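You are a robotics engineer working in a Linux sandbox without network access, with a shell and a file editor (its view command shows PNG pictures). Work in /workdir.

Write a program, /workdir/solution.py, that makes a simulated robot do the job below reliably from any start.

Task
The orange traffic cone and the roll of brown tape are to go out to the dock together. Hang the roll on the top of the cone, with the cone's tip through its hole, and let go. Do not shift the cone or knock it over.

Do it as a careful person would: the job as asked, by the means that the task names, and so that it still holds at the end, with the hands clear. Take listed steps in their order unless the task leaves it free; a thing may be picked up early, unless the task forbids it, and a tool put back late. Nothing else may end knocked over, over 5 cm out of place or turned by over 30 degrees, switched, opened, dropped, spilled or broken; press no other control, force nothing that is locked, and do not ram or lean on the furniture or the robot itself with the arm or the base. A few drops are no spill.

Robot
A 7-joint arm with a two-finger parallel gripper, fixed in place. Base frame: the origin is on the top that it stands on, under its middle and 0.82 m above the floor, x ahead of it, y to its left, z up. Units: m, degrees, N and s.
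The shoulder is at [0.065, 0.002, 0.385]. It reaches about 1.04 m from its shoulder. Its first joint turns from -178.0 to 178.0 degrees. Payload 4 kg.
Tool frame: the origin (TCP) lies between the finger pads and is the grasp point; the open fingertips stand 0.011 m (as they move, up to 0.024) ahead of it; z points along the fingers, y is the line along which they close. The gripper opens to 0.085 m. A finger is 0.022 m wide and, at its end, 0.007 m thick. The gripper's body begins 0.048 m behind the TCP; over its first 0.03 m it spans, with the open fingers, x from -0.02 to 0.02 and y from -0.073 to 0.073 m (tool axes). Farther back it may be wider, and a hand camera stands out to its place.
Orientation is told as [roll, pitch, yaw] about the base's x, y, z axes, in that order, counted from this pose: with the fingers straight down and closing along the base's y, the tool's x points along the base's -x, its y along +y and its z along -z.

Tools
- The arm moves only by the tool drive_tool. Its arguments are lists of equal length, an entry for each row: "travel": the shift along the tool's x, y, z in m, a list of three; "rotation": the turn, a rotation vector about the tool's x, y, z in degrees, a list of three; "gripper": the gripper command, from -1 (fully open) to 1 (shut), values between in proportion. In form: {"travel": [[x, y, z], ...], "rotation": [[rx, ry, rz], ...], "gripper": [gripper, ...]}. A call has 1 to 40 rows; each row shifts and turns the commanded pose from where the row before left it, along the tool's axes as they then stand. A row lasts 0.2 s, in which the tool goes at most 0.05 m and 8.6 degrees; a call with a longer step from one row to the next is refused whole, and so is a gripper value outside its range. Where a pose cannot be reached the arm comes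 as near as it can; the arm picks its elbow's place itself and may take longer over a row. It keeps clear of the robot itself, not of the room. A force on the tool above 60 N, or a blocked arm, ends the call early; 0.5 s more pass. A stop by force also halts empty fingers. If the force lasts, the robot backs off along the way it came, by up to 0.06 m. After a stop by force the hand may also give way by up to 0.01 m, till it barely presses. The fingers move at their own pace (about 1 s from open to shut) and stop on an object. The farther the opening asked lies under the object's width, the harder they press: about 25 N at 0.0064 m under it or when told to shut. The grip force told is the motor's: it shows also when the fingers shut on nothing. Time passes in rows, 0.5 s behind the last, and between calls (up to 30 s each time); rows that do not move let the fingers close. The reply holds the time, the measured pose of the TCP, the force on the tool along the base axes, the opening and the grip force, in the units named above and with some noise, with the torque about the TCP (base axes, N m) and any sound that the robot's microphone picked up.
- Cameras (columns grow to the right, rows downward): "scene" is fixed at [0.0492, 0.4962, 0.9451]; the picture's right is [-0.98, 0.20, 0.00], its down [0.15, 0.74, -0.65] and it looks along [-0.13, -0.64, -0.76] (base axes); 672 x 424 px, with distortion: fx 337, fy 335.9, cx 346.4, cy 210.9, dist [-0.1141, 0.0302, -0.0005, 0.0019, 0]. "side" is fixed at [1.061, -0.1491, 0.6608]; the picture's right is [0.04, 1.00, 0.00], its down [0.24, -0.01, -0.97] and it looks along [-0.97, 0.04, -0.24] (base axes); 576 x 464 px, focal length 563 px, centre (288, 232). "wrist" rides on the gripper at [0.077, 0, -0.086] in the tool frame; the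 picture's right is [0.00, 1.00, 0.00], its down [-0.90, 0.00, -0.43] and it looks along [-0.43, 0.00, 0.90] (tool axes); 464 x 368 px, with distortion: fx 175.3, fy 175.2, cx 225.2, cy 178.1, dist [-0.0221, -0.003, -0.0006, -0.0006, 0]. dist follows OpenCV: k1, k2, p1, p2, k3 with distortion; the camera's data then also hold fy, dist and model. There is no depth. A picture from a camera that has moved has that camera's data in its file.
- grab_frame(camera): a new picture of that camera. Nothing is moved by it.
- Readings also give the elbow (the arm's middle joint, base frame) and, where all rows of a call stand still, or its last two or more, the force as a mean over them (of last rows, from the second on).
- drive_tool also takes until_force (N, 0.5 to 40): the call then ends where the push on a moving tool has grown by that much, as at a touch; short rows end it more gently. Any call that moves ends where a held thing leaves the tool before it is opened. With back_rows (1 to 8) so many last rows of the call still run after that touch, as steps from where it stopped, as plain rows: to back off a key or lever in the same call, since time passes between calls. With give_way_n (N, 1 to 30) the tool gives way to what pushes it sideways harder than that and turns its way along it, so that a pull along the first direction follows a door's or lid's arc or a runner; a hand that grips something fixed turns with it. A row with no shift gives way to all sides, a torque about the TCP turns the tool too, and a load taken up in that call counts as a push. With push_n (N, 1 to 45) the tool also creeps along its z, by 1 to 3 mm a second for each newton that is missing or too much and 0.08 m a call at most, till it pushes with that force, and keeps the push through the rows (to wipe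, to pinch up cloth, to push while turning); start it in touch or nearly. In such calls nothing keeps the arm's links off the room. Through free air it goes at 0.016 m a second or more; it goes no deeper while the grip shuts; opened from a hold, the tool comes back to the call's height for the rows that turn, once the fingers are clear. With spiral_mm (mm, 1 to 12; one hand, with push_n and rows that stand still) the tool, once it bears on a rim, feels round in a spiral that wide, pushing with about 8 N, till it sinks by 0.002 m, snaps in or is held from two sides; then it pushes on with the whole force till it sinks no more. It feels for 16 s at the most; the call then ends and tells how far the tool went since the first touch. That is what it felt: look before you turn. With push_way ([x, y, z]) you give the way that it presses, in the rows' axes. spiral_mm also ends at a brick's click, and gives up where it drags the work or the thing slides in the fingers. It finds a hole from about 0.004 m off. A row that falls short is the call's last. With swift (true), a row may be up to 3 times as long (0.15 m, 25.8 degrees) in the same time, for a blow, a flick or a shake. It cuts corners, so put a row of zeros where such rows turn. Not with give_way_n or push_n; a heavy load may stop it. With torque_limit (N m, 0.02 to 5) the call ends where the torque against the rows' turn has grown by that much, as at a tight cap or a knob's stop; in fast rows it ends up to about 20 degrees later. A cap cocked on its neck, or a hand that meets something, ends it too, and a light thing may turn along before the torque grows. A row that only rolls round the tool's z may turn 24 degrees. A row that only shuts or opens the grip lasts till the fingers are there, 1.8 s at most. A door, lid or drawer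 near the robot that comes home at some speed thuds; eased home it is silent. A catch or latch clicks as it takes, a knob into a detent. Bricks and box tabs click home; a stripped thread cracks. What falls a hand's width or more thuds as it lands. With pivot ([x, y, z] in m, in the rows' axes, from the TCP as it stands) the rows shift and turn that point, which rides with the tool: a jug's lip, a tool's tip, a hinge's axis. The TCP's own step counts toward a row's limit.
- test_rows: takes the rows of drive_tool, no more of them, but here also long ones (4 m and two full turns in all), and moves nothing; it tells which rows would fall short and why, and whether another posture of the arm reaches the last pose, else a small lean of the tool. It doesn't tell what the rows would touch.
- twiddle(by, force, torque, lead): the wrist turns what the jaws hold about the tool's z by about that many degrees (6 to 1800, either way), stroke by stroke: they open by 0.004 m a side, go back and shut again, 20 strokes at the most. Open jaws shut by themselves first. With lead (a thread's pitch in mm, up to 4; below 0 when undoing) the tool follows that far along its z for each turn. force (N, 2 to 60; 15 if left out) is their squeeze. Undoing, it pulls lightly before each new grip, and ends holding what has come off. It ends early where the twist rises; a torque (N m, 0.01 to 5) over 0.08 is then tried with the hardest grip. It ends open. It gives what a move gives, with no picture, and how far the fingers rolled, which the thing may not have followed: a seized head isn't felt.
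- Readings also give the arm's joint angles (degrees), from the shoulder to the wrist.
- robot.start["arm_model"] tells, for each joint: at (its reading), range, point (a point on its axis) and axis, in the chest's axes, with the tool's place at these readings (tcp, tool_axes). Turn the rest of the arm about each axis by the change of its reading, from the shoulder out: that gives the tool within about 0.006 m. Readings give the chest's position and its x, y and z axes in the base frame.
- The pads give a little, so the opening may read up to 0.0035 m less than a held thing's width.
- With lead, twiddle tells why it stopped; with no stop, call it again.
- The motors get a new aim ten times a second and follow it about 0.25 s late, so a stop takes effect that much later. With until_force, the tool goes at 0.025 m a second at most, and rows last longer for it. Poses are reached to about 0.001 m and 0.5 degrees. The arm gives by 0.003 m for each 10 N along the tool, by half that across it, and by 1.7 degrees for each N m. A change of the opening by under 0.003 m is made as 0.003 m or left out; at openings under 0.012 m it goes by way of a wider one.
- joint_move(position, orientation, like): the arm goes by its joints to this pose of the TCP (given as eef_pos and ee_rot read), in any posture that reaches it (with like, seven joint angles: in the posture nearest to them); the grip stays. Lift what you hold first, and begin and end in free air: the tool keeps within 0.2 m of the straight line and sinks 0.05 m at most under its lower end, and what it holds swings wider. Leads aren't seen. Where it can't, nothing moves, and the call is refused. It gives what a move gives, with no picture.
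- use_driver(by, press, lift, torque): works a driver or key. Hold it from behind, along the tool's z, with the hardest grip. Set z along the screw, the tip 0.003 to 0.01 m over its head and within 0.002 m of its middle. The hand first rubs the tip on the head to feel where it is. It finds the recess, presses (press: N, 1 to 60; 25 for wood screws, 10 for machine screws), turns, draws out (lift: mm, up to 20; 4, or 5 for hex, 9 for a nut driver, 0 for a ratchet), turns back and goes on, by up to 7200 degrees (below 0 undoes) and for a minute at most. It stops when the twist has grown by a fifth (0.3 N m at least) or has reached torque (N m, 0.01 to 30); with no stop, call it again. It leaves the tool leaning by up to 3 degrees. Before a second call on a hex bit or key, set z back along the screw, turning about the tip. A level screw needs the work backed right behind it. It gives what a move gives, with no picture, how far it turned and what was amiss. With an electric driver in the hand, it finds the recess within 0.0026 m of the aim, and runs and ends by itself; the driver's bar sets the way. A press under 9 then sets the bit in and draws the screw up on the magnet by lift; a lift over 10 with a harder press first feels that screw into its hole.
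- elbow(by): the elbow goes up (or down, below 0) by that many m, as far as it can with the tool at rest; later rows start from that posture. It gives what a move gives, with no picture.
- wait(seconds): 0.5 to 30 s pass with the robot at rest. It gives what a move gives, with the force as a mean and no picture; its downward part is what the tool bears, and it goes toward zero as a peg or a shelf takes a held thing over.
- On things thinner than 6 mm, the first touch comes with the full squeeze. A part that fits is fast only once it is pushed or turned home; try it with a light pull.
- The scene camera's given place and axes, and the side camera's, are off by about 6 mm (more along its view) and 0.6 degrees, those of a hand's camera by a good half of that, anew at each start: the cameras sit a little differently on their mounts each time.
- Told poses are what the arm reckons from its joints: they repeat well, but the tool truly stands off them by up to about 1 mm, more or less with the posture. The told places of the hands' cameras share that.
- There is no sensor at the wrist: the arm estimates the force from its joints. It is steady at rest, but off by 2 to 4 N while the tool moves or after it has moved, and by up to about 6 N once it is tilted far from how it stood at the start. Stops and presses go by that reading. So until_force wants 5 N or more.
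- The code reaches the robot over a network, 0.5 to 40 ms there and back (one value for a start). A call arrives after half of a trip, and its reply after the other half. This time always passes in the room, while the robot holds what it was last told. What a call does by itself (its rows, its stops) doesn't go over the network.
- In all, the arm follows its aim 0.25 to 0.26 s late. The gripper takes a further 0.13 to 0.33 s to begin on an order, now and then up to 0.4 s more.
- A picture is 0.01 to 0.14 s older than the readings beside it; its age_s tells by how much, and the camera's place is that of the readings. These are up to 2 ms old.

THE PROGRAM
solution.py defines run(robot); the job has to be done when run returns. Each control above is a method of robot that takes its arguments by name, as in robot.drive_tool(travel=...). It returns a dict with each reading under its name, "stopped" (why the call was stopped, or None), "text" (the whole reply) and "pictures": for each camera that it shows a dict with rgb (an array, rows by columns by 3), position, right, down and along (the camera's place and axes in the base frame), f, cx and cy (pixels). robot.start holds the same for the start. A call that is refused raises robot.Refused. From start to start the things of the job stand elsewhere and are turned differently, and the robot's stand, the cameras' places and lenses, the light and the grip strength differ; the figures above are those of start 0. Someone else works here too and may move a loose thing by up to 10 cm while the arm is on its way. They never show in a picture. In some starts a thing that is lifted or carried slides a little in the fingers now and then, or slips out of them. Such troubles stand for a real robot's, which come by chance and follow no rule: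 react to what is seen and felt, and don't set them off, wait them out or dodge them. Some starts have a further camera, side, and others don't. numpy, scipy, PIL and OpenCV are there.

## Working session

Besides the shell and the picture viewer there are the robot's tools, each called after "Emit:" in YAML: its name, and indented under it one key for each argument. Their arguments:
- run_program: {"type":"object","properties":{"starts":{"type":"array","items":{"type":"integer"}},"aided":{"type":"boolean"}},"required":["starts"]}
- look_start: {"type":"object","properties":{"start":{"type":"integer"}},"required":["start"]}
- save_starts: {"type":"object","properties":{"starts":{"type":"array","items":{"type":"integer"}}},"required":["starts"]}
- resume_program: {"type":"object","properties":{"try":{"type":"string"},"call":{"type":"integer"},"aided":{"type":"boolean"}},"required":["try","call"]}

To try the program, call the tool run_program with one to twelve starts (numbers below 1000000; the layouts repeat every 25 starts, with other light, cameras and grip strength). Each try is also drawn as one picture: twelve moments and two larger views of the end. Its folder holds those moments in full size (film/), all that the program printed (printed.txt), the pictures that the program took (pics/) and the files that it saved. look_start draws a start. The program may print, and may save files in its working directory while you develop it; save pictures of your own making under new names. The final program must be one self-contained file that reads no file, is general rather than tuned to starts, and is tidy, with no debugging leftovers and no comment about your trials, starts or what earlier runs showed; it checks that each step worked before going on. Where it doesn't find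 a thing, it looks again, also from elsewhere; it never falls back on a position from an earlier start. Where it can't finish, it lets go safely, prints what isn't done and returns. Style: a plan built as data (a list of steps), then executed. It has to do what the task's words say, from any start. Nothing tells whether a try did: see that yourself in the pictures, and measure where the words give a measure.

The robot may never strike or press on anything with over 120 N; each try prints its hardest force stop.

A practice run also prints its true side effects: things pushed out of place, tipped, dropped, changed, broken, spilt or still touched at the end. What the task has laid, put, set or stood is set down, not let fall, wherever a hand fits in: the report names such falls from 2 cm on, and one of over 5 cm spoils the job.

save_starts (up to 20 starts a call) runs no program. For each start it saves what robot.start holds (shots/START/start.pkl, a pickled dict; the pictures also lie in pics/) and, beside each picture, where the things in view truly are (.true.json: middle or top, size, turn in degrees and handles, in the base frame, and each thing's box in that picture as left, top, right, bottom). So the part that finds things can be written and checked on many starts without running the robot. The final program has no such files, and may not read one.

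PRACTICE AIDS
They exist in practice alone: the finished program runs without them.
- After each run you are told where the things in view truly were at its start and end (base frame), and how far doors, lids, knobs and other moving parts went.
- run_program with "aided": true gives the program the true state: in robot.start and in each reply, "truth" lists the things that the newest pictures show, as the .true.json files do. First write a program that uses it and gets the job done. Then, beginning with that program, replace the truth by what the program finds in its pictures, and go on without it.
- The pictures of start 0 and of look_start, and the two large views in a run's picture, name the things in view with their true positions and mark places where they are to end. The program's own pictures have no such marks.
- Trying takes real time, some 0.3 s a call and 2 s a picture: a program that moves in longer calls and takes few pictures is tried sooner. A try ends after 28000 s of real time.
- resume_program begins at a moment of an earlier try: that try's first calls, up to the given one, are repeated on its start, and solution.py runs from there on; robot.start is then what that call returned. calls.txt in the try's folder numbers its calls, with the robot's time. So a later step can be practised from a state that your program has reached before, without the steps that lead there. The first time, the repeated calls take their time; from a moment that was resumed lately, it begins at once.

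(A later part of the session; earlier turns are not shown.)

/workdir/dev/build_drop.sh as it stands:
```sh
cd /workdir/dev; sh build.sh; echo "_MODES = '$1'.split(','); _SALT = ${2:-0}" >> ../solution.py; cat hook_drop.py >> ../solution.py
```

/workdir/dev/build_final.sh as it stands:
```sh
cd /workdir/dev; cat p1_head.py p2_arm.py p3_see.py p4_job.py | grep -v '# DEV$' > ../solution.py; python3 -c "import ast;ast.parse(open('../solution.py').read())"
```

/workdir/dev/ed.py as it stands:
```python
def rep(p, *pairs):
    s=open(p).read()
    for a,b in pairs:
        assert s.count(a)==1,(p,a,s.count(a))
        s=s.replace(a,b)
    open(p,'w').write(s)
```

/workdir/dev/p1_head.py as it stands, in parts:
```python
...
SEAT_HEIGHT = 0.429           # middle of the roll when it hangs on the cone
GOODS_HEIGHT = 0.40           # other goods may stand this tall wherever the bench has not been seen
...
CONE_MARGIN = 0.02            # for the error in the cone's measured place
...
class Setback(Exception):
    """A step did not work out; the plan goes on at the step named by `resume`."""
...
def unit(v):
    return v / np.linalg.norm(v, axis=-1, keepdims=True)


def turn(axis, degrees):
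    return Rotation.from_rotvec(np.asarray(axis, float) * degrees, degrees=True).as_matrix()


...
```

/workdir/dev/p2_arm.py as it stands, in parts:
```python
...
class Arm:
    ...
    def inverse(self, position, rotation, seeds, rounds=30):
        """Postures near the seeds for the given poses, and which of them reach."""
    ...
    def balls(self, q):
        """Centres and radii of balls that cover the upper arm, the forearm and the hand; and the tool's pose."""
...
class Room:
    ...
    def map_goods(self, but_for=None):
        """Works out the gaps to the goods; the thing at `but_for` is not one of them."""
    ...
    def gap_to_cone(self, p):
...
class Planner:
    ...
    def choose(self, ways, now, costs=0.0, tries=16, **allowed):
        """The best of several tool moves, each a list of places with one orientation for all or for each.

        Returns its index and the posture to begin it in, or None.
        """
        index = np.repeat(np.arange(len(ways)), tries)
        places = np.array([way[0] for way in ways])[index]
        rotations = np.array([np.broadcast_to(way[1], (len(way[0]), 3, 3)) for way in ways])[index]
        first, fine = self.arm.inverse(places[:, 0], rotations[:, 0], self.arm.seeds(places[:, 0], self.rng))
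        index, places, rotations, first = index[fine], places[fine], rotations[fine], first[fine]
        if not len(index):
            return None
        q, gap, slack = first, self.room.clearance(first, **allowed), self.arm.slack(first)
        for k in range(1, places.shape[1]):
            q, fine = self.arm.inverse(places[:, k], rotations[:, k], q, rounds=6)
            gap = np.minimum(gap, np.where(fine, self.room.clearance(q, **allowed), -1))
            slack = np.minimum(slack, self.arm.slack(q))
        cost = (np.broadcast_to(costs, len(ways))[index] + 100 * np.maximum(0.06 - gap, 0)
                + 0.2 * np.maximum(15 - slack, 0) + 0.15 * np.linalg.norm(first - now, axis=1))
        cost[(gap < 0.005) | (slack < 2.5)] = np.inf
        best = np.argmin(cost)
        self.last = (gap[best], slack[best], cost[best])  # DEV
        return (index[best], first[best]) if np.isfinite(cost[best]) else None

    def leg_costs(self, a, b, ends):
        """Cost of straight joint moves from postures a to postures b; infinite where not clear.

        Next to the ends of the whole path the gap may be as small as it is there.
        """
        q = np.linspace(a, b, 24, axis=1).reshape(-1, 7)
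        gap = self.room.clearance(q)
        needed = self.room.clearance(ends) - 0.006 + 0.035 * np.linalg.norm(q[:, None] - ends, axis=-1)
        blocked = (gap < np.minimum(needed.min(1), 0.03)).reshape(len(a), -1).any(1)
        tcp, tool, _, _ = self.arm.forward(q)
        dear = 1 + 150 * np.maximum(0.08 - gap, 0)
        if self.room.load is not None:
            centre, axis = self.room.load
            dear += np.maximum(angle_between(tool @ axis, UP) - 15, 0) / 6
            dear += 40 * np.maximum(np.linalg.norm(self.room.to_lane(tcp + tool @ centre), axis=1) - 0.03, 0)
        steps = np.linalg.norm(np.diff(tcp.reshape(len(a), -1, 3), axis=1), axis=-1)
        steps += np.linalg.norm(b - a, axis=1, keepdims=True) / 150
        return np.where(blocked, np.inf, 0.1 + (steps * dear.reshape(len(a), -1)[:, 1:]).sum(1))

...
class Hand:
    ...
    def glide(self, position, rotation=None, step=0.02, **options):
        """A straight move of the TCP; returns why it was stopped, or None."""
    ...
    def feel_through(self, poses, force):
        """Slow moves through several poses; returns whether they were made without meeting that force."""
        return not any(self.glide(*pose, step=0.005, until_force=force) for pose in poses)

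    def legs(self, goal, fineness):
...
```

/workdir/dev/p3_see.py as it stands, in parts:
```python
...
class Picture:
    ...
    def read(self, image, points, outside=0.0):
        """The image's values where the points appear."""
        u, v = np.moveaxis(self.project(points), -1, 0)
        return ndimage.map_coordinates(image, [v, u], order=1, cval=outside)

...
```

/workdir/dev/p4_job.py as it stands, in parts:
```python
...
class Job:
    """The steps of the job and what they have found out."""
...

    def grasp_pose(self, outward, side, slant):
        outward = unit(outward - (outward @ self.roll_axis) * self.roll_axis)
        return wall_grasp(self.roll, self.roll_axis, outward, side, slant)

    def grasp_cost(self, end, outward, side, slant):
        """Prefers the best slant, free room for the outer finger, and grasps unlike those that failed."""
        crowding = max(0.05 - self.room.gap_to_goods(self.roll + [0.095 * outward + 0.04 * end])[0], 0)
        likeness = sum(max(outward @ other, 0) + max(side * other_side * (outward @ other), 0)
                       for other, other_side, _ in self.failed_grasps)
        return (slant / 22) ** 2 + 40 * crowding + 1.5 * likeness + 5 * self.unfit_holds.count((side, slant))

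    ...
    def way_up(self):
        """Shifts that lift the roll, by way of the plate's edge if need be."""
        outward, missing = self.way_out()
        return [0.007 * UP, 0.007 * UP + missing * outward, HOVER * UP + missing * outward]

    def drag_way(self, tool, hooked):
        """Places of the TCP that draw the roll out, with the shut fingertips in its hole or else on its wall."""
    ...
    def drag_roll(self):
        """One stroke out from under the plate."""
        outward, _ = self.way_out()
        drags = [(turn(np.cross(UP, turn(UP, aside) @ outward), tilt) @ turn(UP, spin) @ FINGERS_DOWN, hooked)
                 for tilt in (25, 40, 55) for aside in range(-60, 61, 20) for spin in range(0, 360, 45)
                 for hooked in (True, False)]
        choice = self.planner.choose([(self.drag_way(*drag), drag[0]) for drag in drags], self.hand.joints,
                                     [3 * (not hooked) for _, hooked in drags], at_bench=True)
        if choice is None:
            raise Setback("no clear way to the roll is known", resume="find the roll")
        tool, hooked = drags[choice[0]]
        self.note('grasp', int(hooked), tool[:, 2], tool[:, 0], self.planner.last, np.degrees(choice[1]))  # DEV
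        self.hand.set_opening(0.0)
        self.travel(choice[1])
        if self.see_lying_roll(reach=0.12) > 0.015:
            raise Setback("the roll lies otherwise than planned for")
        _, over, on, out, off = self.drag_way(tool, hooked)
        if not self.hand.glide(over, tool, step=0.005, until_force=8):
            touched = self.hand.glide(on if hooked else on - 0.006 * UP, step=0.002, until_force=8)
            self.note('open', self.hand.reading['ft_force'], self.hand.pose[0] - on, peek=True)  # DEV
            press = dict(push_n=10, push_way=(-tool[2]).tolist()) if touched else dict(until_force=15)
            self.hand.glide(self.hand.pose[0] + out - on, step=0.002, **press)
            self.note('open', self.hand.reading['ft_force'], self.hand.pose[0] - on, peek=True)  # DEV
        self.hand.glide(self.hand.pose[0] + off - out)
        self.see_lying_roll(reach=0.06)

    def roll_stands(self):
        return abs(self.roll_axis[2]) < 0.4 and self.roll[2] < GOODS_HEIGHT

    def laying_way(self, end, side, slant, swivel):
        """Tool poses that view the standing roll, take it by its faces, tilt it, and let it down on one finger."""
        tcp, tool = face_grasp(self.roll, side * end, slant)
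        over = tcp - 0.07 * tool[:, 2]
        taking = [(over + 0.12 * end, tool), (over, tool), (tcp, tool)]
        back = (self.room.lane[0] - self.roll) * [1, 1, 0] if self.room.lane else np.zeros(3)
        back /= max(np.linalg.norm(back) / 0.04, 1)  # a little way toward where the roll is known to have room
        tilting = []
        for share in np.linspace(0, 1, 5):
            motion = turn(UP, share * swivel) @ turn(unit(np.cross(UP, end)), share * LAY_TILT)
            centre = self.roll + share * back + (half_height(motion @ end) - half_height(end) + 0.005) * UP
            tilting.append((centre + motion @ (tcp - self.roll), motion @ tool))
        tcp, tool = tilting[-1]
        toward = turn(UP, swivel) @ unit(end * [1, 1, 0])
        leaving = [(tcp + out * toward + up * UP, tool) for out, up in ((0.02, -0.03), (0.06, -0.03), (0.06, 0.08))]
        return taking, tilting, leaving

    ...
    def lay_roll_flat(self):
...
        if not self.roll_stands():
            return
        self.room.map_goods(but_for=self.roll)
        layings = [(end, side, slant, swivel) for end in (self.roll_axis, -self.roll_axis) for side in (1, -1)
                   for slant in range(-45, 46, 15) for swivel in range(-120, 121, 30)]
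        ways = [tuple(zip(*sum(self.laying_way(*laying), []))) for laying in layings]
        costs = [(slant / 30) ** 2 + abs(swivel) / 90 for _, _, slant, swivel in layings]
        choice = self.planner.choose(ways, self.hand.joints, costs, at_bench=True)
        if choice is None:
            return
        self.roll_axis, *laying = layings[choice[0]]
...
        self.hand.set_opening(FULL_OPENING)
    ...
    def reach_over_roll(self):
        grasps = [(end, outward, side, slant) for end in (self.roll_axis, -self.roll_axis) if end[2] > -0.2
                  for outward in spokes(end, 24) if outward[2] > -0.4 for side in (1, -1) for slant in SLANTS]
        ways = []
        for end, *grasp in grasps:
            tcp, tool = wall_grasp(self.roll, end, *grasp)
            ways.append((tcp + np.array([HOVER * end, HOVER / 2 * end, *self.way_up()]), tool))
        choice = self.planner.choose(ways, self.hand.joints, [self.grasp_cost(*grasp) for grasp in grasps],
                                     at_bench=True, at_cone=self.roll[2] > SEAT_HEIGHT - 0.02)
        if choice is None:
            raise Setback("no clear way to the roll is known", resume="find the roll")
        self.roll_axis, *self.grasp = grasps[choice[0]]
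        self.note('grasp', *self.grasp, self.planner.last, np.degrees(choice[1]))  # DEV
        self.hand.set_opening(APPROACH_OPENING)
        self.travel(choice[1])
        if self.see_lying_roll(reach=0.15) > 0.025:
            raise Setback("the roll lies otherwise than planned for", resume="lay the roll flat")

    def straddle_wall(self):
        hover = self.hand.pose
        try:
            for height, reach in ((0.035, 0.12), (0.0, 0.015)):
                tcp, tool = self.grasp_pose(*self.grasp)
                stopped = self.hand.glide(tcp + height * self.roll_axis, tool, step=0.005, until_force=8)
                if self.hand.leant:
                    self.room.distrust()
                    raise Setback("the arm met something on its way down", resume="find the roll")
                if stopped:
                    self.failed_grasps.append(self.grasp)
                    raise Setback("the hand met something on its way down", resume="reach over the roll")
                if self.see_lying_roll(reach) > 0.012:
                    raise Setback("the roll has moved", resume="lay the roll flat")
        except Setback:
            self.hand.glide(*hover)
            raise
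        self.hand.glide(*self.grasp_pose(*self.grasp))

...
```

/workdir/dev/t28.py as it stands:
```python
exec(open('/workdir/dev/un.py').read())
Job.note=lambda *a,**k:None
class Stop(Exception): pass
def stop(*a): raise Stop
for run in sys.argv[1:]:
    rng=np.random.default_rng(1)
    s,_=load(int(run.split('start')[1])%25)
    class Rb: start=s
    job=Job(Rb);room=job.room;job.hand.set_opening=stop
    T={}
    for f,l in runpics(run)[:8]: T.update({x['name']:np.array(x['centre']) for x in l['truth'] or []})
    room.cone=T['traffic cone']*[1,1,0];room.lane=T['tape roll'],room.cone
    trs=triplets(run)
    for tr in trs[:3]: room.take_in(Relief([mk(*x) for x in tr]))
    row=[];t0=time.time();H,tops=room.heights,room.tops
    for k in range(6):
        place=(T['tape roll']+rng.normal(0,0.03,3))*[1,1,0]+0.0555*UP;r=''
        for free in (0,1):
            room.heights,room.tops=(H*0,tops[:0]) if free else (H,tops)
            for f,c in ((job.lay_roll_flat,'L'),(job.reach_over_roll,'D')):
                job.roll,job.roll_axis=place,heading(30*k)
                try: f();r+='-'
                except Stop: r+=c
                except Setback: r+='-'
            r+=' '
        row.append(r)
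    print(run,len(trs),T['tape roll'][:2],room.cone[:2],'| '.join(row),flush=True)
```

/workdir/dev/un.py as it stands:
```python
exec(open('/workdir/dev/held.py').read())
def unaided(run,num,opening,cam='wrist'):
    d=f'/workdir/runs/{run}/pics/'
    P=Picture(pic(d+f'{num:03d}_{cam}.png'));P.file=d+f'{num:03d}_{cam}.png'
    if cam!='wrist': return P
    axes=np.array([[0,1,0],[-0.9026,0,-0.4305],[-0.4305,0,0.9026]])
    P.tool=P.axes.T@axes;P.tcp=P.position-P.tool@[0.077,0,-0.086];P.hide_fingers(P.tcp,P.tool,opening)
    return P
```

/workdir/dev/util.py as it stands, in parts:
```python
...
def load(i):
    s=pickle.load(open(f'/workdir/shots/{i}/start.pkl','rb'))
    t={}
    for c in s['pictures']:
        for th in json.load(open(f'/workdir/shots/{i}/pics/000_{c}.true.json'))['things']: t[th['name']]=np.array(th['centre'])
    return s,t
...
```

View /tmp/v.png

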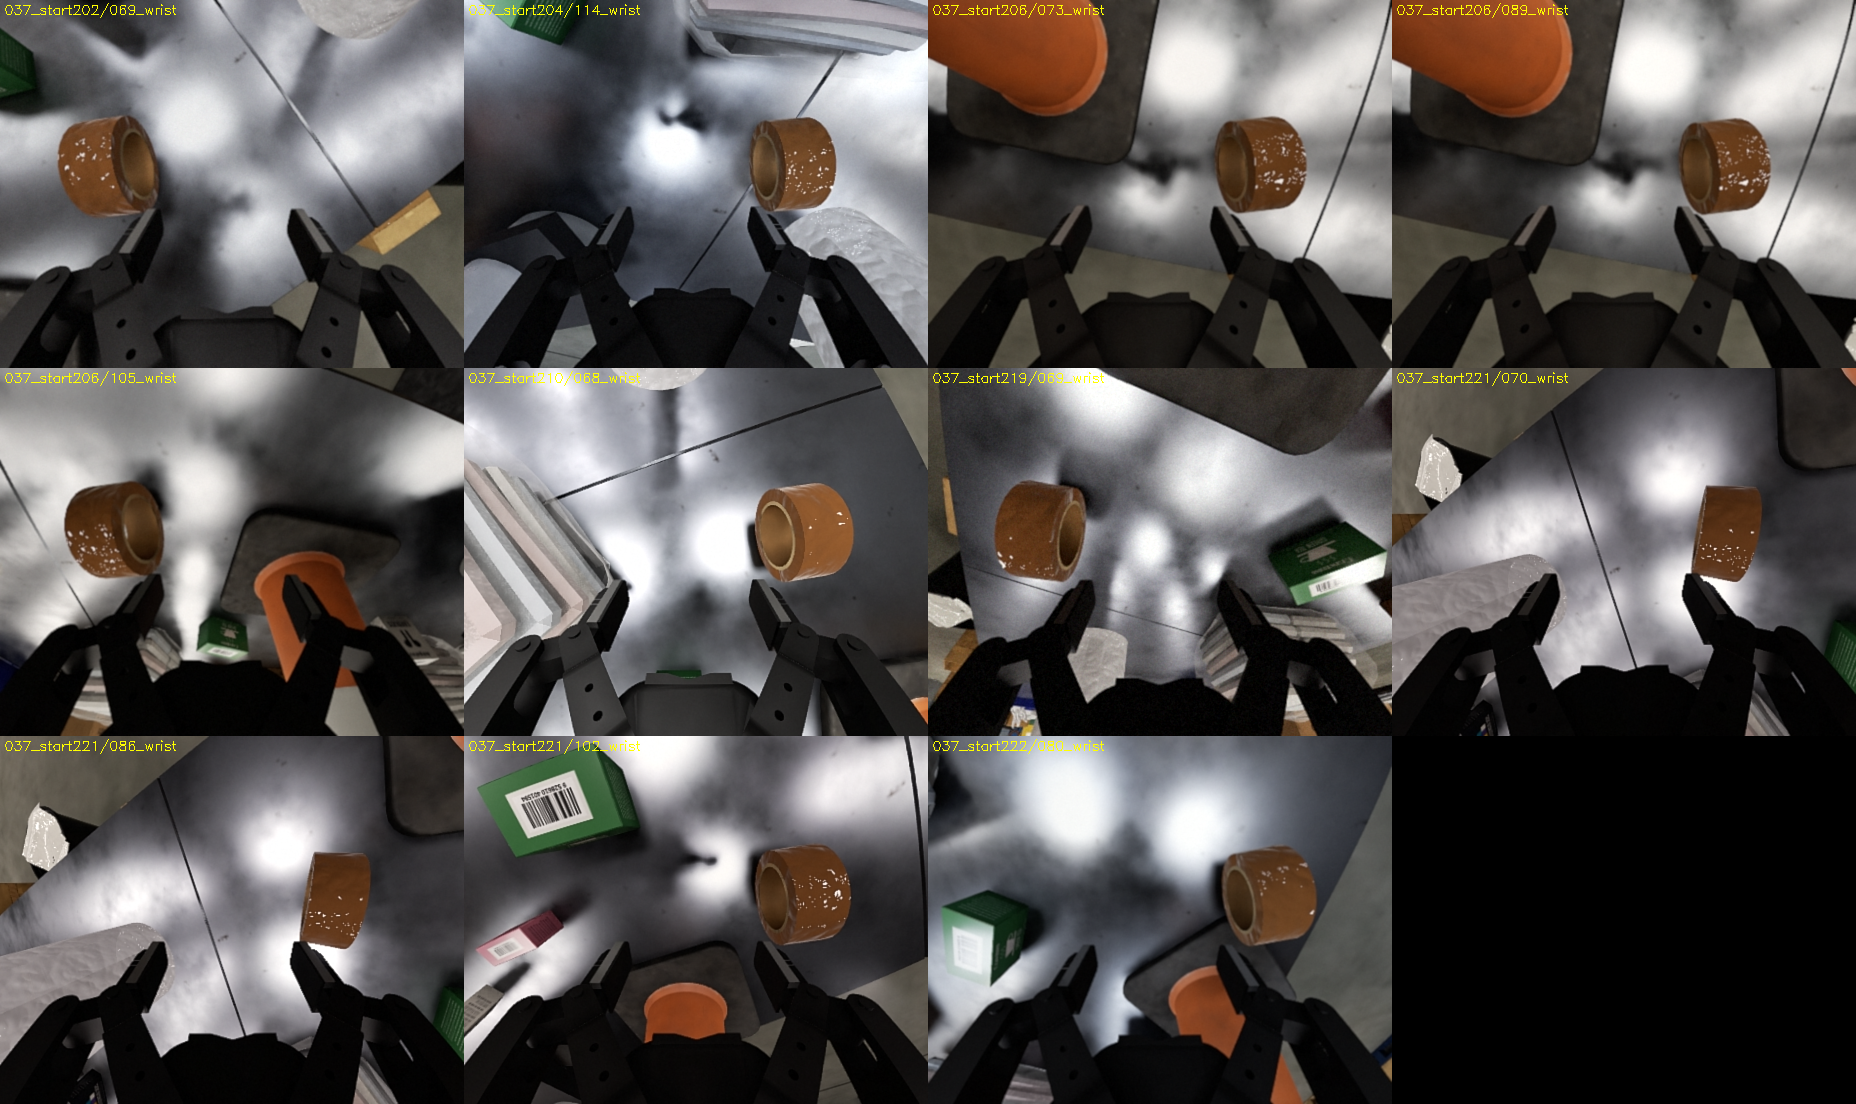

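```bash
cd /workdir/dev; python3 - <<'EOF'
from ed import rep
rep('p2_arm.py',
("""        for k in range(1, places.shape[1]):
""","""        turning = np.ptp(rotations, axis=1).any((1, 2))
        for k in range(1, places.shape[1]):
"""),
("""            slack = np.minimum(slack, self.arm.slack(q))
""","""            wrist_bend = np.degrees(q[:, 5] * np.sign(first[:, 5]))  # the elbow strays as a turning wrist straightens
            slack = np.minimum(slack, np.minimum(self.arm.slack(q), np.where(turning, wrist_bend - 12, np.inf)))
"""),
("""    def leg_costs(self""","""    def spares_cone(self, poses, q):
        \"\"\"Whether the arm's links stay off the cone as the tool goes through the poses from this posture.\"\"\"
        for pose in poses:
            q, _ = self.arm.inverse(*pose, q, rounds=8)
            centres, radii, _, _ = self.arm.balls(q)
            if np.min((self.room.gap_to_cone(centres[0]) - radii)[:-6]) < -CONE_MARGIN / 2:
                return False
        return True

    def leg_costs(self"""),
("""        \"\"\"Slow moves through several poses; returns whether they were made without meeting that force.\"\"\"
        return not any(self.glide(*pose, step=0.005, until_force=force) for pose in poses)
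""","""        \"\"\"Slow moves through several poses; goes back the way it came, and returns False, if they are not clear.\"\"\"
        trail = []
        for k, pose in enumerate(poses):
            trail.append(self.pose)
            if (not self.planner.spares_cone(poses[k:], self.joints)
                    or self.glide(*pose, step=0.005, until_force=force) or self.leant):
                for earlier in reversed(trail):
                    self.glide(*earlier, step=0.005)
                return False
        return True
"""))
rep('p4_job.py',
("""        over = tcp - 0.07 * tool[:, 2]
        taking = [(over + 0.12 * end, tool), (over, tool), (tcp, tool)]
""","""        over, aslant = tcp - 0.07 * tool[:, 2], turn(side * tool[:, 0], 25)
        taking = [(self.roll + aslant @ (over - self.roll) + 0.09 * end, aslant @ tool), (over, tool), (tcp, tool)]
"""),
("""        layings = [(end, side, slant, swivel) for end in (self.roll_axis, -self.roll_axis) for side in (1, -1)
""","""        level_axis = unit(self.roll_axis * [1, 1, 0])
        layings = [(end, side, slant, swivel) for end in (level_axis, -level_axis) for side in (1, -1)
"""),
("""                stopped = self.hand.glide(tcp + height""","""                if not self.planner.spares_cone([(tcp + shift, tool) for shift in self.way_up()], self.hand.joints):
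                    raise Setback("the arm would come too near the cone", resume="lay the roll flat")
                stopped = self.hand.glide(tcp + height"""))
EOF
cat > t31.py <<'EOF'
exec(open('/workdir/dev/un.py').read())
s,_=load(0)
class Rb: start=s
job=Job(Rb);job.roll=np.array([0,0,0.0555])
for side in (1,-1):
    ta,ti,le=job.laying_way(np.array([1.,0,0]),side,0,0);print(ta[0][0],ta[0][1][:,2],ta[1][0],[p[0] for p in ti+le])
EOF
python3 t31.py; grep -n "def lay_roll_flat" -A42 p4_job.py
```

```text
[0.138 0.    0.158] [-0.423  0.    -0.906] [0.    0.    0.169] [array([0.   , 0.   , 0.104]), array([0.008, 0.   , 0.107]), array([0.017, 0.   , 0.106]), array([0.024, 0.   , 0.101]), array([0.031, 0.   , 0.092]), array([0.051, 0.   , 0.062]), array([0.091, 0.   , 0.062]), array([0.091, 0.   , 0.172])]
[0.138 0.    0.158] [-0.423  0.    -0.906] [0.    0.    0.169] [array([0.   , 0.   , 0.104]), array([0.008, 0.   , 0.107]), array([0.017, 0.   , 0.106]), array([0.024, 0.   , 0.101]), array([0.031, 0.   , 0.092]), array([0.051, 0.   , 0.062]), array([0.091, 0.   , 0.062]), array([0.091, 0.   , 0.172])]
312:    def lay_roll_flat(self):
313-        """Lays a roll that stands on its rim on one of its faces."""
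314-        if not self.roll_stands():
315-            return
316-        self.room.map_goods(but_for=self.roll)
317-        level_axis = unit(self.roll_axis * [1, 1, 0])
318-        layings = [(end, side, slant, swivel) for end in (level_axis, -level_axis) for side in (1, -1)
319-                   for slant in range(-45, 46, 15) for swivel in range(-120, 121, 30)]
320-        ways = [tuple(zip(*sum(self.laying_way(*laying), []))) for laying in layings]
321-        costs = [(slant / 30) ** 2 + abs(swivel) / 90 for _, _, slant, swivel in layings]
322-        choice = self.planner.choose(ways, self.hand.joints, costs, at_bench=True)
323-        if choice is None:
324-            return
325-        self.roll_axis, *laying = layings[choice[0]]
326-        self.note('grasp', self.roll_axis, *laying, self.planner.last, np.degrees(choice[1]))  # DEV
327-        self.hand.set_opening(FULL_OPENING)
328-        self.travel(choice[1])
329-        if self.see_lying_roll(reach=0.12) > 0.03 or not self.roll_stands():
330-            raise Setback("the roll lies otherwise than planned for")
331-        taking, tilting, leaving = self.laying_way(self.roll_axis, *laying)
332-        tilted = False
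333-        if self.hand.feel_through(taking[1:], force=8):
334-            self.hand.set_opening(0.0)
335-            self.note('grasp', 'faces', self.hand.opening, peek=True)  # DEV
336-            tilted = abs(self.hand.opening - ROLL_HEIGHT) < 0.008 and self.hand.feel_through(tilting, force=15)
337-            self.note('grasp', 'tilted', self.hand.opening, peek=True)  # DEV
338-            self.hand.set_opening(FULL_OPENING)
339-            self.note('grasp', 'opened', self.hand.opening, peek=True)  # DEV
340-        if not (tilted and self.hand.feel_through(leaving, force=10)):
341-            self.hand.glide(self.hand.pose[0] - 0.07 * self.hand.pose[1][:, 2])
342-        self.note('grasp', 'left', self.hand.opening, peek=True)  # DEV
343-        self.find_roll()
344-        if self.roll_stands():
345-            raise Setback("the roll still stands on its rim")
346-
347-    def free_roll(self):
348-        """Draws the roll out, stroke by stroke, if it lies too far under the stand's plate to be gripped."""
349-        while (missing := self.way_out()[1]) > GRIPPABLE_UNDER_PLATE:
350-            self.roll, self.roll_axis = np.r_[self.roll[:2], ROLL_HEIGHT / 2], UP
351-            self.drag_roll()
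352-            if self.way_out()[1] > missing - 0.01:
353-                raise Setback("the roll did not come along")
354-
```

```bash
cd /workdir/dev; python3 - <<'EOF'
from ed import rep
rep('p4_job.py',
("""        self.room.map_goods(but_for=self.roll)
        level_axis""","""        level_axis"""),
("""        costs = [(slant / 30) ** 2 + abs(swivel) / 90 for _, _, slant, swivel in layings]
        choice = self.planner.choose(ways, self.hand.joints, costs, at_bench=True)
""","""        choice = self.choose_at_roll(ways, [(slant / 30) ** 2 + abs(swivel) / 90 + self.planner.rng.random()
                                            for _, _, slant, swivel in layings])
"""),
("""        choice = self.planner.choose(ways, self.hand.joints, [self.grasp_cost(*grasp) for grasp in grasps],
                                     at_bench=True, at_cone=self.roll[2] > SEAT_HEIGHT - 0.02)
""","""        choice = self.choose_at_roll(ways, [self.grasp_cost(*grasp) for grasp in grasps])
"""),
("""        choice = self.planner.choose([(self.drag_way(*drag), drag[0]) for drag in drags], self.hand.joints,
                                     [3 * (not hooked) for _, hooked in drags], at_bench=True)
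""","""        choice = self.choose_at_roll([(self.drag_way(*drag), drag[0]) for drag in drags],
                                     [3 * (not hooked) for _, hooked in drags])
"""),
("""    def roll_stands(self):
        return abs(self.roll_axis[2]) < 0.4 and self.roll[2] < GOODS_HEIGHT

""",""),
("""    def grasp_pose(self""","""    def roll_stands(self):
        return abs(self.roll_axis[2]) < 0.4 and self.roll[2] < GOODS_HEIGHT

    def choose_at_roll(self, ways, costs):
        \"\"\"Chooses among tool moves that work on the roll, so that it does not count as in their way.\"\"\"
        self.room.map_goods(but_for=self.roll if self.roll_stands() else None)
        choice = self.planner.choose(ways, self.hand.joints, costs, at_bench=True,
                                     at_cone=self.roll[2] > SEAT_HEIGHT - 0.02)
        self.room.map_goods()
        return choice

    def grasp_pose(self"""))
EOF
(python3 t28.py 019_start44 019_start47 019_start48 024_start61 > /tmp/a.txt 2>&1 & python3 t28.py 024_start52 024_start54 024_start56 024_start59 > /tmp/b.txt 2>&1; wait); cat /tmp/a.txt /tmp/b.txt; sh build_drop.sh edge 2
```

```text
019_start44 3 [0.658 0.049] [0.321 0.105] -- L- | LD LD | LD LD | -D LD | LD LD | LD LD 
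019_start47 3 [0.636 0.06 ] [0.338 0.04 ] L- L- | -- L- | -- LD | L- LD | LD LD | LD LD 
019_start48 3 [0.864 0.185] [0.333 0.019] -D -D | -D -D | -D LD | -- -D | -D LD | -D -D 
024_start61 1 [0.309 0.643] [0.223 0.215] -D -D | -D -D | -D -D | L- LD | -- LD | -- -D 
024_start52 2 [0.677 0.129] [0.329 0.021] -D LD | -- L- | -- LD | -- LD | -- LD | -D LD 
024_start54 1 [-0.004 -0.366] [0.317 0.167] L- LD | LD LD | L- LD | L- L- | LD LD | L- LD 
024_start56 3 [ 0.557 -0.461] [ 0.407 -0.161] -- LD | -- LD | -- LD | -- LD | -- L- | -D LD 
024_start59 2 [0.688 0.095] [0.332 0.04 ] LD LD | -- L- | L- LD | LD LD | LD LD | -D -D 
```

Emit:
run_program:
  starts: [202,221,206,210,205,208,209,220]
  aided: true

```text
start 202: the program ran to its end; ended at 153 s after 85 calls; force stops 0; side effects: none; picture: runs/038_start202/film.png
truly, at the start (base frame, m): tape roll middle [0.677, 0.129, 0.024], turned 175.0 degrees; traffic cone middle [0.329, 0.021, 0.23], turned 147.0 degrees
truly, at the end (base frame, m): tape roll middle [0.329, 0.019, 0.429], turned -165.0 degrees; traffic cone middle [0.329, 0.021, 0.23], turned 147.0 degrees
   15 survey 1.5439 [0.6813 0.1353 0.024 ] [0. 0. 1.] true [0.677 0.129 0.024] 0
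   15 grasp [-0.3158 -0.9488  0.    ] 1 42 [ 0.0447 34.7425  5.8238] [ 44.8715  51.6288  35.3601 110.2575 -18.669   -7.605  -28.0107] 
   DROP edge [0.6763 0.1305 0.075 ] 
carry the roll to the cone: the roll slipped out of the fingers
   49 survey 1.1198 [0.6643 0.128  0.024 ] [0. 0. 1.] true [0.656 0.137 0.055] 90
   49 survey 1.6137 [0.6527 0.1386 0.0555] [-0.991   0.1339  0.    ] true [0.656 0.137 0.055] 90
   49 grasp [0.1308 0.9685 0.2119] 1 30 [ 0.0194 15.3331  6.5615] [ 44.5238  72.0882  -0.9652 129.6669 139.7405  77.403  -29.155 ] 
   ! 54 joint_move 112.7 [0.5286, 0.1986, 0.0707] 0.0479 TRUE CONE GAP 0.018
   64 place [-0.1736 -0.9848  0.    ] [ 0.0571 18.1601  0.7126] [ 56.2238 -36.691   21.3821 101.9033  27.6976  85.1596 -35.8571] 
Done: the roll hangs on the cone.

start 221: the program ran to its end; ended at 195 s after 120 calls; force stops 0; side effects: table tape tipped; picture: runs/038_start221/film.png
truly, at the start (base frame, m): tape roll middle [0.686, 0.205, 0.024], turned -11.0 degrees; traffic cone middle [0.408, 0.058, 0.23], turned -12.0 degrees
truly, at the end (base frame, m): tape roll middle [0.406, 0.06, 0.431], turned -83.0 degrees; traffic cone middle [0.408, 0.058, 0.23], turned -12.0 degrees
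   15 survey 1.5764 [0.6902 0.2088 0.024 ] [0. 0. 1.] true [0.686 0.205 0.024] 0
   15 grasp [-0.9796 -0.2009  0.    ] 1 42 [ 0.0458 16.1097  5.8147] [ 57.1807  84.7736  78.3486  46.9929 -36.0704  86.1482 -93.0175] 
   DROP edge [0.6835 0.202  0.075 ] 
   REFUSED joint_move [0.6913, 0.2718, 0.1402] [63.8, 64.7, 47.3, 94.9, -88.9, 3.6, -80.2] -> {'position': [0.668, 0.252, 0.085], 'orientation': [0.431, -46.198, -18.878], 'like': [62.968, 69.101, 40.712, 92.859, -135.537, -7.678, -114.344]}
a move was refused: it found no way there; nothing moved
carry the roll to the cone: the roll slipped out of the fingers
   53 survey 0.7227 [0.6807 0.198  0.0765] [0. 0. 1.] true [0.66  0.211 0.055] 90
   53 survey 1.2937 [0.6617 0.2096 0.0605] [ 0.8706 -0.3093  0.3827] true [0.66  0.211 0.055] 90
   53 grasp [-0.9423  0.3348 -0.    ] -1 0 -30 [ 0.039  23.5613  3.8202] [ 71.8177  50.6243  50.3969 104.6652 -35.665   27.0612  61.9611] 
   62 grasp faces 0.0476 roll-cone [253. 153.] z 0.055 tilt 90 cone [0.408 0.058] 0
   68 grasp tilted 0.0476 roll-cone [274. 144.] z 0.06 tilt 135 cone [0.408 0.058] 0
   70 grasp opened 0.0851 roll-cone [267. 154.] z 0.053 tilt 141 cone [0.408 0.058] 0
   74 grasp left 0.0847 roll-cone [255. 170.] z 0.024 tilt 180 cone [0.408 0.058] 0
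   84 survey 1.5295 [0.6649 0.2291 0.024 ] [0. 0. 1.] true [0.663 0.228 0.024] 180
   84 grasp [-0.4476  0.8942  0.    ] -1 12 [ 0.0618 32.5837  0.4201] [ 36.9113  52.4982  23.7847  77.1673 -28.3752  43.7903  21.8478] 
   97 place [-0.766   0.6428  0.    ] [ 0.0616 20.1794  0.2176] [35.1034 -8.8381 15.3235 84.6128  1.9333 90.4992 25.8   ] 
Done: the roll hangs on the cone.

start 206: the program ran to its end; ended at 213 s after 125 calls; force stops 0; side effects: table tape tipped; picture: runs/038_start206/film.png
truly, at the start (base frame, m): tape roll middle [0.557, -0.461, 0.024], turned -64.0 degrees; traffic cone middle [0.407, -0.161, 0.23], turned 135.0 degrees
truly, at the end (base frame, m): tape roll middle [0.405, -0.16, 0.431], turned -15.0 degrees; traffic cone middle [0.407, -0.161, 0.23], turned 135.0 degrees
   18 survey 1.568 [ 0.5606 -0.4615  0.024 ] [0. 0. 1.] true [ 0.557 -0.461  0.024] 0
   18 grasp [0.0594 0.9982 0.    ] -1 42 [ 0.0618 33.1628  4.3246] [-45.6825  51.5473  13.9239  96.8352 -91.4032  40.6354 127.4164] 
   DROP edge [ 0.5574 -0.459   0.075 ] 
carry the roll to the cone: the roll slipped out of the fingers
   56 survey 0.6818 [ 0.5653 -0.4475  0.0764] [0. 0. 1.] true [ 0.542 -0.443  0.055] 90
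   56 survey 1.0197 [ 0.5474 -0.4403  0.0555] [-0.991   0.1339  0.    ] true [ 0.542 -0.443  0.055] 90
   56 grasp [-0.991   0.1339  0.    ] -1 0 -30 [0.0065 3.0889 9.1972] [-97.7427  63.7344 -65.5403 101.7362  66.4116  38.0164  89.814 ] 
   65 grasp faces 0.0476 roll-cone [ 136. -282.] z 0.055 tilt 90 cone [ 0.407 -0.161] 0
   ! 70 drive_tool 135.8 [0.5353, -0.438, 0.0874] 0.0476 TRUE CONE GAP 0.030
   71 grasp tilted 0.0476 roll-cone [ 148. -296.] z 0.06 tilt 135 cone [ 0.407 -0.161] 0
   ! 72 drive_tool 137.7 [0.5349, -0.438, 0.0869] 0.0851 TRUE CONE GAP 0.028
   73 grasp opened 0.0851 roll-cone [ 139. -289.] z 0.053 tilt 142 cone [ 0.407 -0.161] 0
   ! 74 drive_tool 139.8 [0.519, -0.4242, 0.0574] 0.0851 TRUE CONE GAP 0.019
   ! 75 drive_tool 141.9 [0.4909, -0.3975, 0.0584] 0.0851 TRUE CONE GAP 0.012
   ! 76 drive_tool 146.9 [0.4916, -0.3971, 0.1674] 0.0851 TRUE CONE GAP 0.023
   77 grasp left 0.0851 roll-cone [ 139. -289.] z 0.053 tilt 142 cone [ 0.407 -0.161] 0
   90 survey 1.5846 [ 0.5377 -0.438   0.024 ] [0. 0. 1.] true [ 0.546 -0.45   0.053] 142
   90 grasp [-0.8348  0.5506  0.    ] -1 12 [ 0.0675 26.5572  0.3899] [-48.9411  56.0554   1.1551  65.1144 -14.0405  62.9451 113.0781] 
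   103 place [-0.766   0.6428  0.    ] [ 0.0607 18.9322  0.283 ] [11.1551 -5.6157 38.6618 81.2307 -6.3136 93.0372 73.5471] 
Done: the roll hangs on the cone.

start 210: the program ran to its end; ended at 189 s after 122 calls; force stops 0; side effects: table tape tipped; picture: runs/038_start210/film.png
truly, at the start (base frame, m): tape roll middle [0.704, 0.195, 0.024], turned 44.0 degrees; traffic cone middle [0.319, 0.12, 0.23], turned -108.0 degrees
truly, at the end (base frame, m): tape roll middle [0.319, 0.118, 0.429], turned 9.0 degrees; traffic cone middle [0.319, 0.12, 0.23], turned -108.0 degrees
   14 survey 1.5398 [0.6974 0.1956 0.024 ] [0. 0. 1.] true [0.704 0.195 0.024] 0
   14 grasp [-0.9488  0.3158  0.    ] -1 42 [ 0.0477 37.7683  5.4745] [ -4.8496  54.0562  -9.1581  89.5587 -59.3482  38.1597 120.5976] 
   DROP edge [0.7028 0.1932 0.075 ] 
   REFUSED joint_move [0.6944, 0.1518, 0.1777] [-8.6, 49.5, -12.5, 98.3, -85.4, 22.5, 37.5] -> {'position': [0.709, 0.14, 0.081], 'orientation': [-0.107, -46.0, 41.344], 'like': [-7.384, 61.718, -10.077, 97.623, -118.796, 26.003, -19.09]}
a move was refused: it found no way there; nothing moved
carry the roll to the cone: the roll slipped out of the fingers
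   50 survey 0.8695 [0.6797 0.1984 0.024 ] [0. 0. 1.] true [0.684 0.191 0.055] 90
   50 survey 1.4342 [0.6792 0.1997 0.0555] [-0.351  -0.9364  0.    ] true [0.684 0.191 0.055] 90
   50 grasp [-0.351  -0.9364  0.    ] 1 0 -30 [ 0.032  20.1776  4.3101] [-40.318   88.4374 -95.3679  87.3713  79.0141  72.3216 -66.7091] 
   60 grasp faces 0.048 roll-cone [365.  71.] z 0.055 tilt 90 cone [0.319 0.12 ] 0
   66 grasp tilted 0.048 roll-cone [387.  71.] z 0.062 tilt 135 cone [0.319 0.12 ] 0
   68 grasp opened 0.0851 roll-cone [378.  64.] z 0.054 tilt 140 cone [0.319 0.12 ] 0
   72 grasp left 0.0851 roll-cone [371.  57.] z 0.024 tilt 180 cone [0.319 0.12 ] 0
   83 survey 1.6029 [0.696  0.1835 0.024 ] [0. 0. 1.] true [0.69  0.177 0.024] 180
   83 grasp [ 0.6638 -0.7479  0.    ] 1 12 [ 0.0637 24.8649  0.6885] [-12.8303  71.0581 -61.8886  61.7298  58.9261  64.183    1.3707] 
   98 place [ 0.1736 -0.9848  0.    ] [ 0.0609 15.4986  0.3527] [ 15.5752 -11.9413   6.4613  87.1683  -4.8773  93.1071   0.3753] 
Done: the roll hangs on the cone.

start 205: the program ran to its end; ended at 108 s after 77 calls; force stops 0; side effects: none; picture: runs/038_start205/film.png
truly, at the start (base frame, m): tape roll middle [0.73, 0.12, 0.024], turned 22.0 degrees; traffic cone middle [0.306, 0.017, 0.23], turned -64.0 degrees
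truly, at the end (base frame, m): tape roll middle [0.307, 0.015, 0.429], turned -143.0 degrees; traffic cone middle [0.306, 0.017, 0.23], turned -64.0 degrees
   14 survey 1.5901 [0.7284 0.1178 0.024 ] [0. 0. 1.] true [0.73  0.12  0.024] 0
   14 grasp [-0.8942 -0.4476  0.    ] 1 42 [ 0.0599 28.7779  4.1885] [ 55.6669  75.1889  64.8593  71.646  -24.1013  53.1568 -75.252 ] 
   DROP edge [0.7326 0.1197 0.075 ] 
   OFF 32 [52. 57. 45. 87. -2. 28. 50.] [48.1, 54.6, 44.3, 82.7, -7.7, 38.0, 18.8] from [52.4, 56.8, 50.9, 83.9, -11.8, 39.2, -8.7]
   ! 32 joint_move 46.4 [0.6841, 0.1155, 0.2017] 0.0 heard: thud / stopped: the held thing left the tool; the commanded pose is now the measured one
carry the roll to the cone: the roll slipped out of the fingers
   44 survey 1.5708 [0.6576 0.038  0.024 ] [0. 0. 1.] true [0.657 0.039 0.024] 0
   44 grasp [-0.8942 -0.4476  0.    ] 1 20 [ 0.0561 31.6594  1.4691] [ 51.4541  86.1321  98.3993  92.0391 -78.2381  79.7082 -22.3938] 
   57 place [ 0.342  -0.9397  0.    ] [ 0.0608 15.2742  0.3996] [ 22.2615 -18.3314  32.6786  91.2258  -7.3811  91.0864  35.7134] 
Done: the roll hangs on the cone.

start 208: the program ran to its end; ended at 174 s after 129 calls; force stops 0; side effects: none; picture: runs/038_start208/film.png
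truly, at the start (base frame, m): tape roll middle [0.751, 0.138, 0.024], turned 127.0 degrees; traffic cone middle [0.408, 0.057, 0.23], turned -136.0 degrees
truly, at the end (base frame, m): tape roll middle [0.408, 0.06, 0.43], turned 46.0 degrees; traffic cone middle [0.408, 0.057, 0.23], turned -136.0 degrees
   15 survey 1.5647 [0.7528 0.1382 0.024 ] [0. 0. 1.] true [0.751 0.138 0.024] 0
   15 grasp [-0.7479 -0.6638  0.    ] 1 42 [ 0.0468 31.7689  5.6373] [ 51.9796  67.494   50.9383  77.5534  -8.0193  36.1359 -73.1855] 
   ! 29 drive_tool 38.4 [0.7092, 0.1142, 0.1145] 0.0 stopped in row 5: the held thing left the tool; the commanded pose is now the measured one
lift the roll: the roll slipped out of the fingers
   41 survey 1.5759 [0.7533 0.1364 0.024 ] [0. 0. 1.] true [0.752 0.139 0.024] 0
   41 grasp [-0.5506 -0.8348  0.    ] 1 42 [ 0.0479 37.4598  5.128 ] [ 47.3939  60.6793  42.3595  88.8512   3.2479  16.8926 -66.7647] 
   ! 54 drive_tool 72.5 [0.7184, 0.1053, 0.1301] 0.0 stopped in row 6: the held thing left the tool; the commanded pose is now the measured one
lift the roll: the roll slipped out of the fingers
   65 survey 1.5703 [0.7584 0.124  0.024 ] [0. 0. 1.] true [0.761 0.129 0.024] 0
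   65 grasp [-0.5506 -0.8348  0.    ] 1 42 [ 0.0472 37.4774  5.1189] [ 45.6538  60.4441  41.7286  88.8828   3.8648  16.0072 -66.0751] 
   DROP edge [0.7581 0.1294 0.075 ] 
   ! 80 joint_move 109.0 [0.7529, 0.1061, 0.2023] 0.0 heard: thud / stopped: the held thing left the tool; the commanded pose is now the measured one
carry the roll to the cone: the roll slipped out of the fingers
   92 survey 1.5493 [0.7482 0.0312 0.024 ] [0. 0. 1.] true [0.749 0.037 0.024] 0
   92 grasp [-0.8348  0.5506  0.    ] -1 12 [ 0.0582 26.7641  0.8027] [-17.8027  62.4568 -41.4366  65.5288  32.2633  55.7216  36.8321] 
   106 place [-0.5    0.866  0.   ] [ 0.0605 20.1721  0.2714] [21.9515 -4.4051  0.8861 80.8096  4.2828 91.4779  6.1797] 
Done: the roll hangs on the cone.

start 209: the program ran to its end; ended at 199 s after 118 calls; force stops 0; side effects: table tape tipped; picture: runs/038_start209/film.png
truly, at the start (base frame, m): tape roll middle [0.688, 0.095, 0.024], turned -156.0 degrees; traffic cone middle [0.332, 0.04, 0.23], turned 118.0 degrees
truly, at the end (base frame, m): tape roll middle [0.332, 0.038, 0.43], turned -154.0 degrees; traffic cone middle [0.332, 0.04, 0.23], turned 118.0 degrees
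   14 survey 1.596 [0.6822 0.0981 0.024 ] [0. 0. 1.] true [0.688 0.095 0.024] 0
   14 grasp [-0.5506 -0.8348  0.    ] 1 42 [ 0.0588 38.525   5.0999] [ 52.8508  57.5046  47.7246 106.4743 -20.8431   5.1302 -43.1023] 
   OFF 18 [ 53.  58.  48. 106. -21.   5. -43.] [53.3, 57.8, 48.4, 106.6, -27.4, 5.1, -36.7] from [46.1, 47.0, 48.7, 93.8, -26.5, 32.4, 5.8]
   DROP edge [0.6904 0.0963 0.075 ] 
   ! 35 drive_tool 51.0 [0.606, 0.1476, 0.0886] 0.0605 TRUE CONE GAP 0.028
carry the roll to the cone: the roll slipped out of the fingers
   49 survey 0.6976 [0.6504 0.0276 0.024 ] [0. 0. 1.] true [0.634 0.035 0.056] 90
   49 survey 1.3411 [0.6359 0.0344 0.0555] [-0.8348  0.5506  0.    ] true [0.634 0.035 0.056] 90
   49 grasp [-0.8348  0.5506  0.    ] -1 0 -30 [ 0.0091 22.5328  6.5882] [ 27.9285  37.2207   1.0243 116.0656  58.0429  24.9783 -23.6844] 
   58 grasp faces 0.0475 roll-cone [301.  -5.] z 0.056 tilt 90 cone [0.332 0.04 ] 0
   64 grasp tilted 0.0475 roll-cone [327.  27.] z 0.062 tilt 136 cone [0.332 0.04 ] 0
   66 grasp opened 0.0851 roll-cone [321.  38.] z 0.054 tilt 140 cone [0.332 0.04 ] 0
   70 grasp left 0.0851 roll-cone [316.  46.] z 0.024 tilt 180 cone [0.332 0.04 ] 0
   81 survey 1.5952 [0.6541 0.0839 0.024 ] [0. 0. 1.] true [0.648 0.086 0.024] 180
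   81 grasp [-0.7479 -0.6638  0.    ] 1 20 [ 0.0617 41.6266  1.2228] [ 51.4201  62.8977  67.3809  95.256  -55.7288  48.3993 -19.435 ] 
   95 place [-0.1736 -0.9848  0.    ] [ 0.0629 15.0741  0.3174] [ 20.493  -18.3475  21.388   90.7051  -0.4951  91.6571  -2.2381] 
Done: the roll hangs on the cone.

start 220: the program ran to its end; ended at 235 s after 160 calls; force stops 0; side effects: none; picture: runs/038_start220/film.png
truly, at the start (base frame, m): tape roll middle [0.71, 0.174, 0.024], turned -126.0 degrees; traffic cone middle [0.299, 0.098, 0.23], turned 13.0 degrees
truly, at the end (base frame, m): tape roll middle [0.297, 0.099, 0.43], turned -86.0 degrees; traffic cone middle [0.299, 0.098, 0.23], turned 13.0 degrees
   14 survey 1.5505 [0.7019 0.1839 0.024 ] [0. 0. 1.] true [0.71  0.174 0.024] 0
   14 grasp [-0.8348  0.5506  0.    ] -1 42 [ 0.0673 41.7032  4.0969] [-27.6745  66.5558 -55.3772  97.0914  60.6623  13.585    7.0043] 
straddle its wall: the roll has moved
   23 grasp [-0.8348  0.5506  0.    ] -1 42 [ 0.0583 34.2595  4.0544] [-22.7913  73.5091 -61.3831  82.3572  57.6494  23.8311  13.9137] 
   ! 34 drive_tool 45.4 [0.723, 0.2325, 0.1291] 0.0 stopped in row 6: the held thing left the tool; the commanded pose is now the measured one
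lift the roll: the roll slipped out of the fingers
   45 survey 1.6036 [0.7757 0.2175 0.024 ] [0. 0. 1.] true [0.777 0.22  0.024] 0
   45 grasp [ 0.8348 -0.5506  0.    ] 1 42 [ 0.0658 22.6242  3.8017] [-20.7231  79.6558 -64.0156  59.4439  40.8071  37.1737  39.4193] 
   ! 57 drive_tool 75.6 [0.8113, 0.1831, 0.1166] 0.0 stopped in row 5: the held thing left the tool; the commanded pose is now the measured one
lift the roll: the roll slipped out of the fingers
   70 survey 1.6479 [0.7736 0.2203 0.024 ] [0. 0. 1.] true [0.769 0.215 0.024] 0
   70 grasp [ 0.6638 -0.7479  0.    ] 1 42 [ 0.062  30.0999  4.1179] [-19.4639  71.1318 -52.3976  74.0758  54.8983  20.2338   4.0144] 
   ! 83 drive_tool 120.4 [0.7923, 0.1718, 0.1303] 0.0 stopped in row 6: the held thing left the tool; the commanded pose is now the measured one
lift the roll: the roll slipped out of the fingers
   94 survey 1.6223 [0.7885 0.2051 0.024 ] [0. 0. 1.] true [0.783 0.208 0.024] 0
   94 grasp [ 0.8348 -0.5506  0.    ] 1 42 [ 0.0613 20.5903  3.886 ] [-18.2352  76.5306 -53.278   55.4917  22.1747  36.748   51.6686] 
   DROP edge [0.7822 0.2027 0.075 ] 
   OFF 110 [-17.  63. -42.  95. -16.  -9. -29.] [-11.3, 57.1, -31.2, 82.4, -4.4, 17.4, -0.3] from [-16.8, 58.8, -36.6, 82.7, 4.6, 18.3, 14.3]
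   ! 110 joint_move 164.2 [0.7372, 0.1956, 0.174] 0.0 stopped: the held thing left the tool; the commanded pose is now the measured one
carry the roll to the cone: the roll slipped out of the fingers
   122 survey 1.6177 [0.6934 0.2726 0.024 ] [0. 0. 1.] true [0.696 0.269 0.024] 0
   122 grasp [-0.9488  0.3158  0.    ] -1 30 [ 0.0615 34.306   2.2582] [-18.3201  80.8643 -80.7918  80.9283  72.9437  53.0633  12.9292] 
   137 place [-0.9397  0.342   0.    ] [ 0.0562 16.6495  0.7205] [ -94.8795   39.128  -153.9603  101.3892   17.7763   82.7239   11.7366] 
Done: the roll hangs on the cone.
```

```bash
cd /workdir/dev; sh build_final.sh; cd ..; grep -n "DEV\|note(\|truth" solution.py; awk 'length>120' solution.py; python3 -m pyflakes solution.py 2>&1 | head; python3 - <<'EOF'
import ast,re
s=open('/workdir/solution.py').read();t=ast.parse(s)
names={n.name for n in ast.walk(t) if isinstance(n,(ast.FunctionDef,ast.ClassDef))}|{n.id for n in ast.walk(t) if isinstance(n,ast.Name) and n.id.isupper()}
print([n for n in names if len(re.findall(r'\b'+n+r'\b',s))<2])
EOF
grep -n "def laying_way" -A19 solution.py; grep -n "def lay_roll_flat" -A29 solution.py
```

```text
python3.13: No module named pyflakes
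[]
1070:    def laying_way(self, end, side, slant, swivel):
1071-        """Tool poses that view the standing roll, take it by its faces, tilt it, and let it down on one finger."""
1072-        tcp, tool = face_grasp(self.roll, side * end, slant)
1073-        over, aslant = tcp - 0.07 * tool[:, 2], turn(side * tool[:, 0], 25)
1074-        taking = [(self.roll + aslant @ (over - self.roll) + 0.09 * end, aslant @ tool), (over, tool), (tcp, tool)]
1075-        back = (self.room.lane[0] - self.roll) * [1, 1, 0] if self.room.lane else np.zeros(3)
1076-        back /= max(np.linalg.norm(back) / 0.04, 1)  # a little way toward where the roll is known to have room
1077-        tilting = []
1078-        for share in np.linspace(0, 1, 5):
1079-            motion = turn(UP, share * swivel) @ turn(unit(np.cross(UP, end)), share * LAY_TILT)
1080-            centre = self.roll + share * back + (half_height(motion @ end) - half_height(end) + 0.005) * UP
1081-            tilting.append((centre + motion @ (tcp - self.roll), motion @ tool))
1082-        tcp, tool = tilting[-1]
1083-        toward = turn(UP, swivel) @ unit(end * [1, 1, 0])
1084-        leaving = [(tcp + out * toward + up * UP, tool) for out, up in ((0.02, -0.03), (0.06, -0.03), (0.06, 0.08))]
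1085-        return taking, tilting, leaving
1086-
1087-    def hanging_pose(self, height, toward_hand, back=0.0):
1088-        """Tool pose that holds the roll on the cone's axis at a height, or that far back from it."""
1089-        centre, axis = self.room.load
1154:    def lay_roll_flat(self):
1155-        """Lays a roll that stands on its rim on one of its faces."""
1156-        if not self.roll_stands():
1157-            return
1158-        level_axis = unit(self.roll_axis * [1, 1, 0])
1159-        layings = [(end, side, slant, swivel) for end in (level_axis, -level_axis) for side in (1, -1)
1160-                   for slant in range(-45, 46, 15) for swivel in range(-120, 121, 30)]
1161-        ways = [tuple(zip(*sum(self.laying_way(*laying), []))) for laying in layings]
1162-        choice = self.choose_at_roll(ways, [(slant / 30) ** 2 + abs(swivel) / 90 + self.planner.rng.random()
1163-                                            for _, _, slant, swivel in layings])
1164-        if choice is None:
1165-            return
1166-        self.roll_axis, *laying = layings[choice[0]]
1167-        self.hand.set_opening(FULL_OPENING)
1168-        self.travel(choice[1])
1169-        if self.see_lying_roll(reach=0.12) > 0.03 or not self.roll_stands():
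1170-            raise Setback("the roll lies otherwise than planned for")
1171-        taking, tilting, leaving = self.laying_way(self.roll_axis, *laying)
1172-        tilted = False
1173-        if self.hand.feel_through(taking[1:], force=8):
1174-            self.hand.set_opening(0.0)
1175-            tilted = abs(self.hand.opening - ROLL_HEIGHT) < 0.008 and self.hand.feel_through(tilting, force=15)
1176-            self.hand.set_opening(FULL_OPENING)
1177-        if not (tilted and self.hand.feel_through(leaving, force=10)):
1178-            self.hand.glide(self.hand.pose[0] - 0.07 * self.hand.pose[1][:, 2])
1179-        self.find_roll()
1180-        if self.roll_stands():
1181-            raise Setback("the roll still stands on its rim")
1182-
1183-    def free_roll(self):
```

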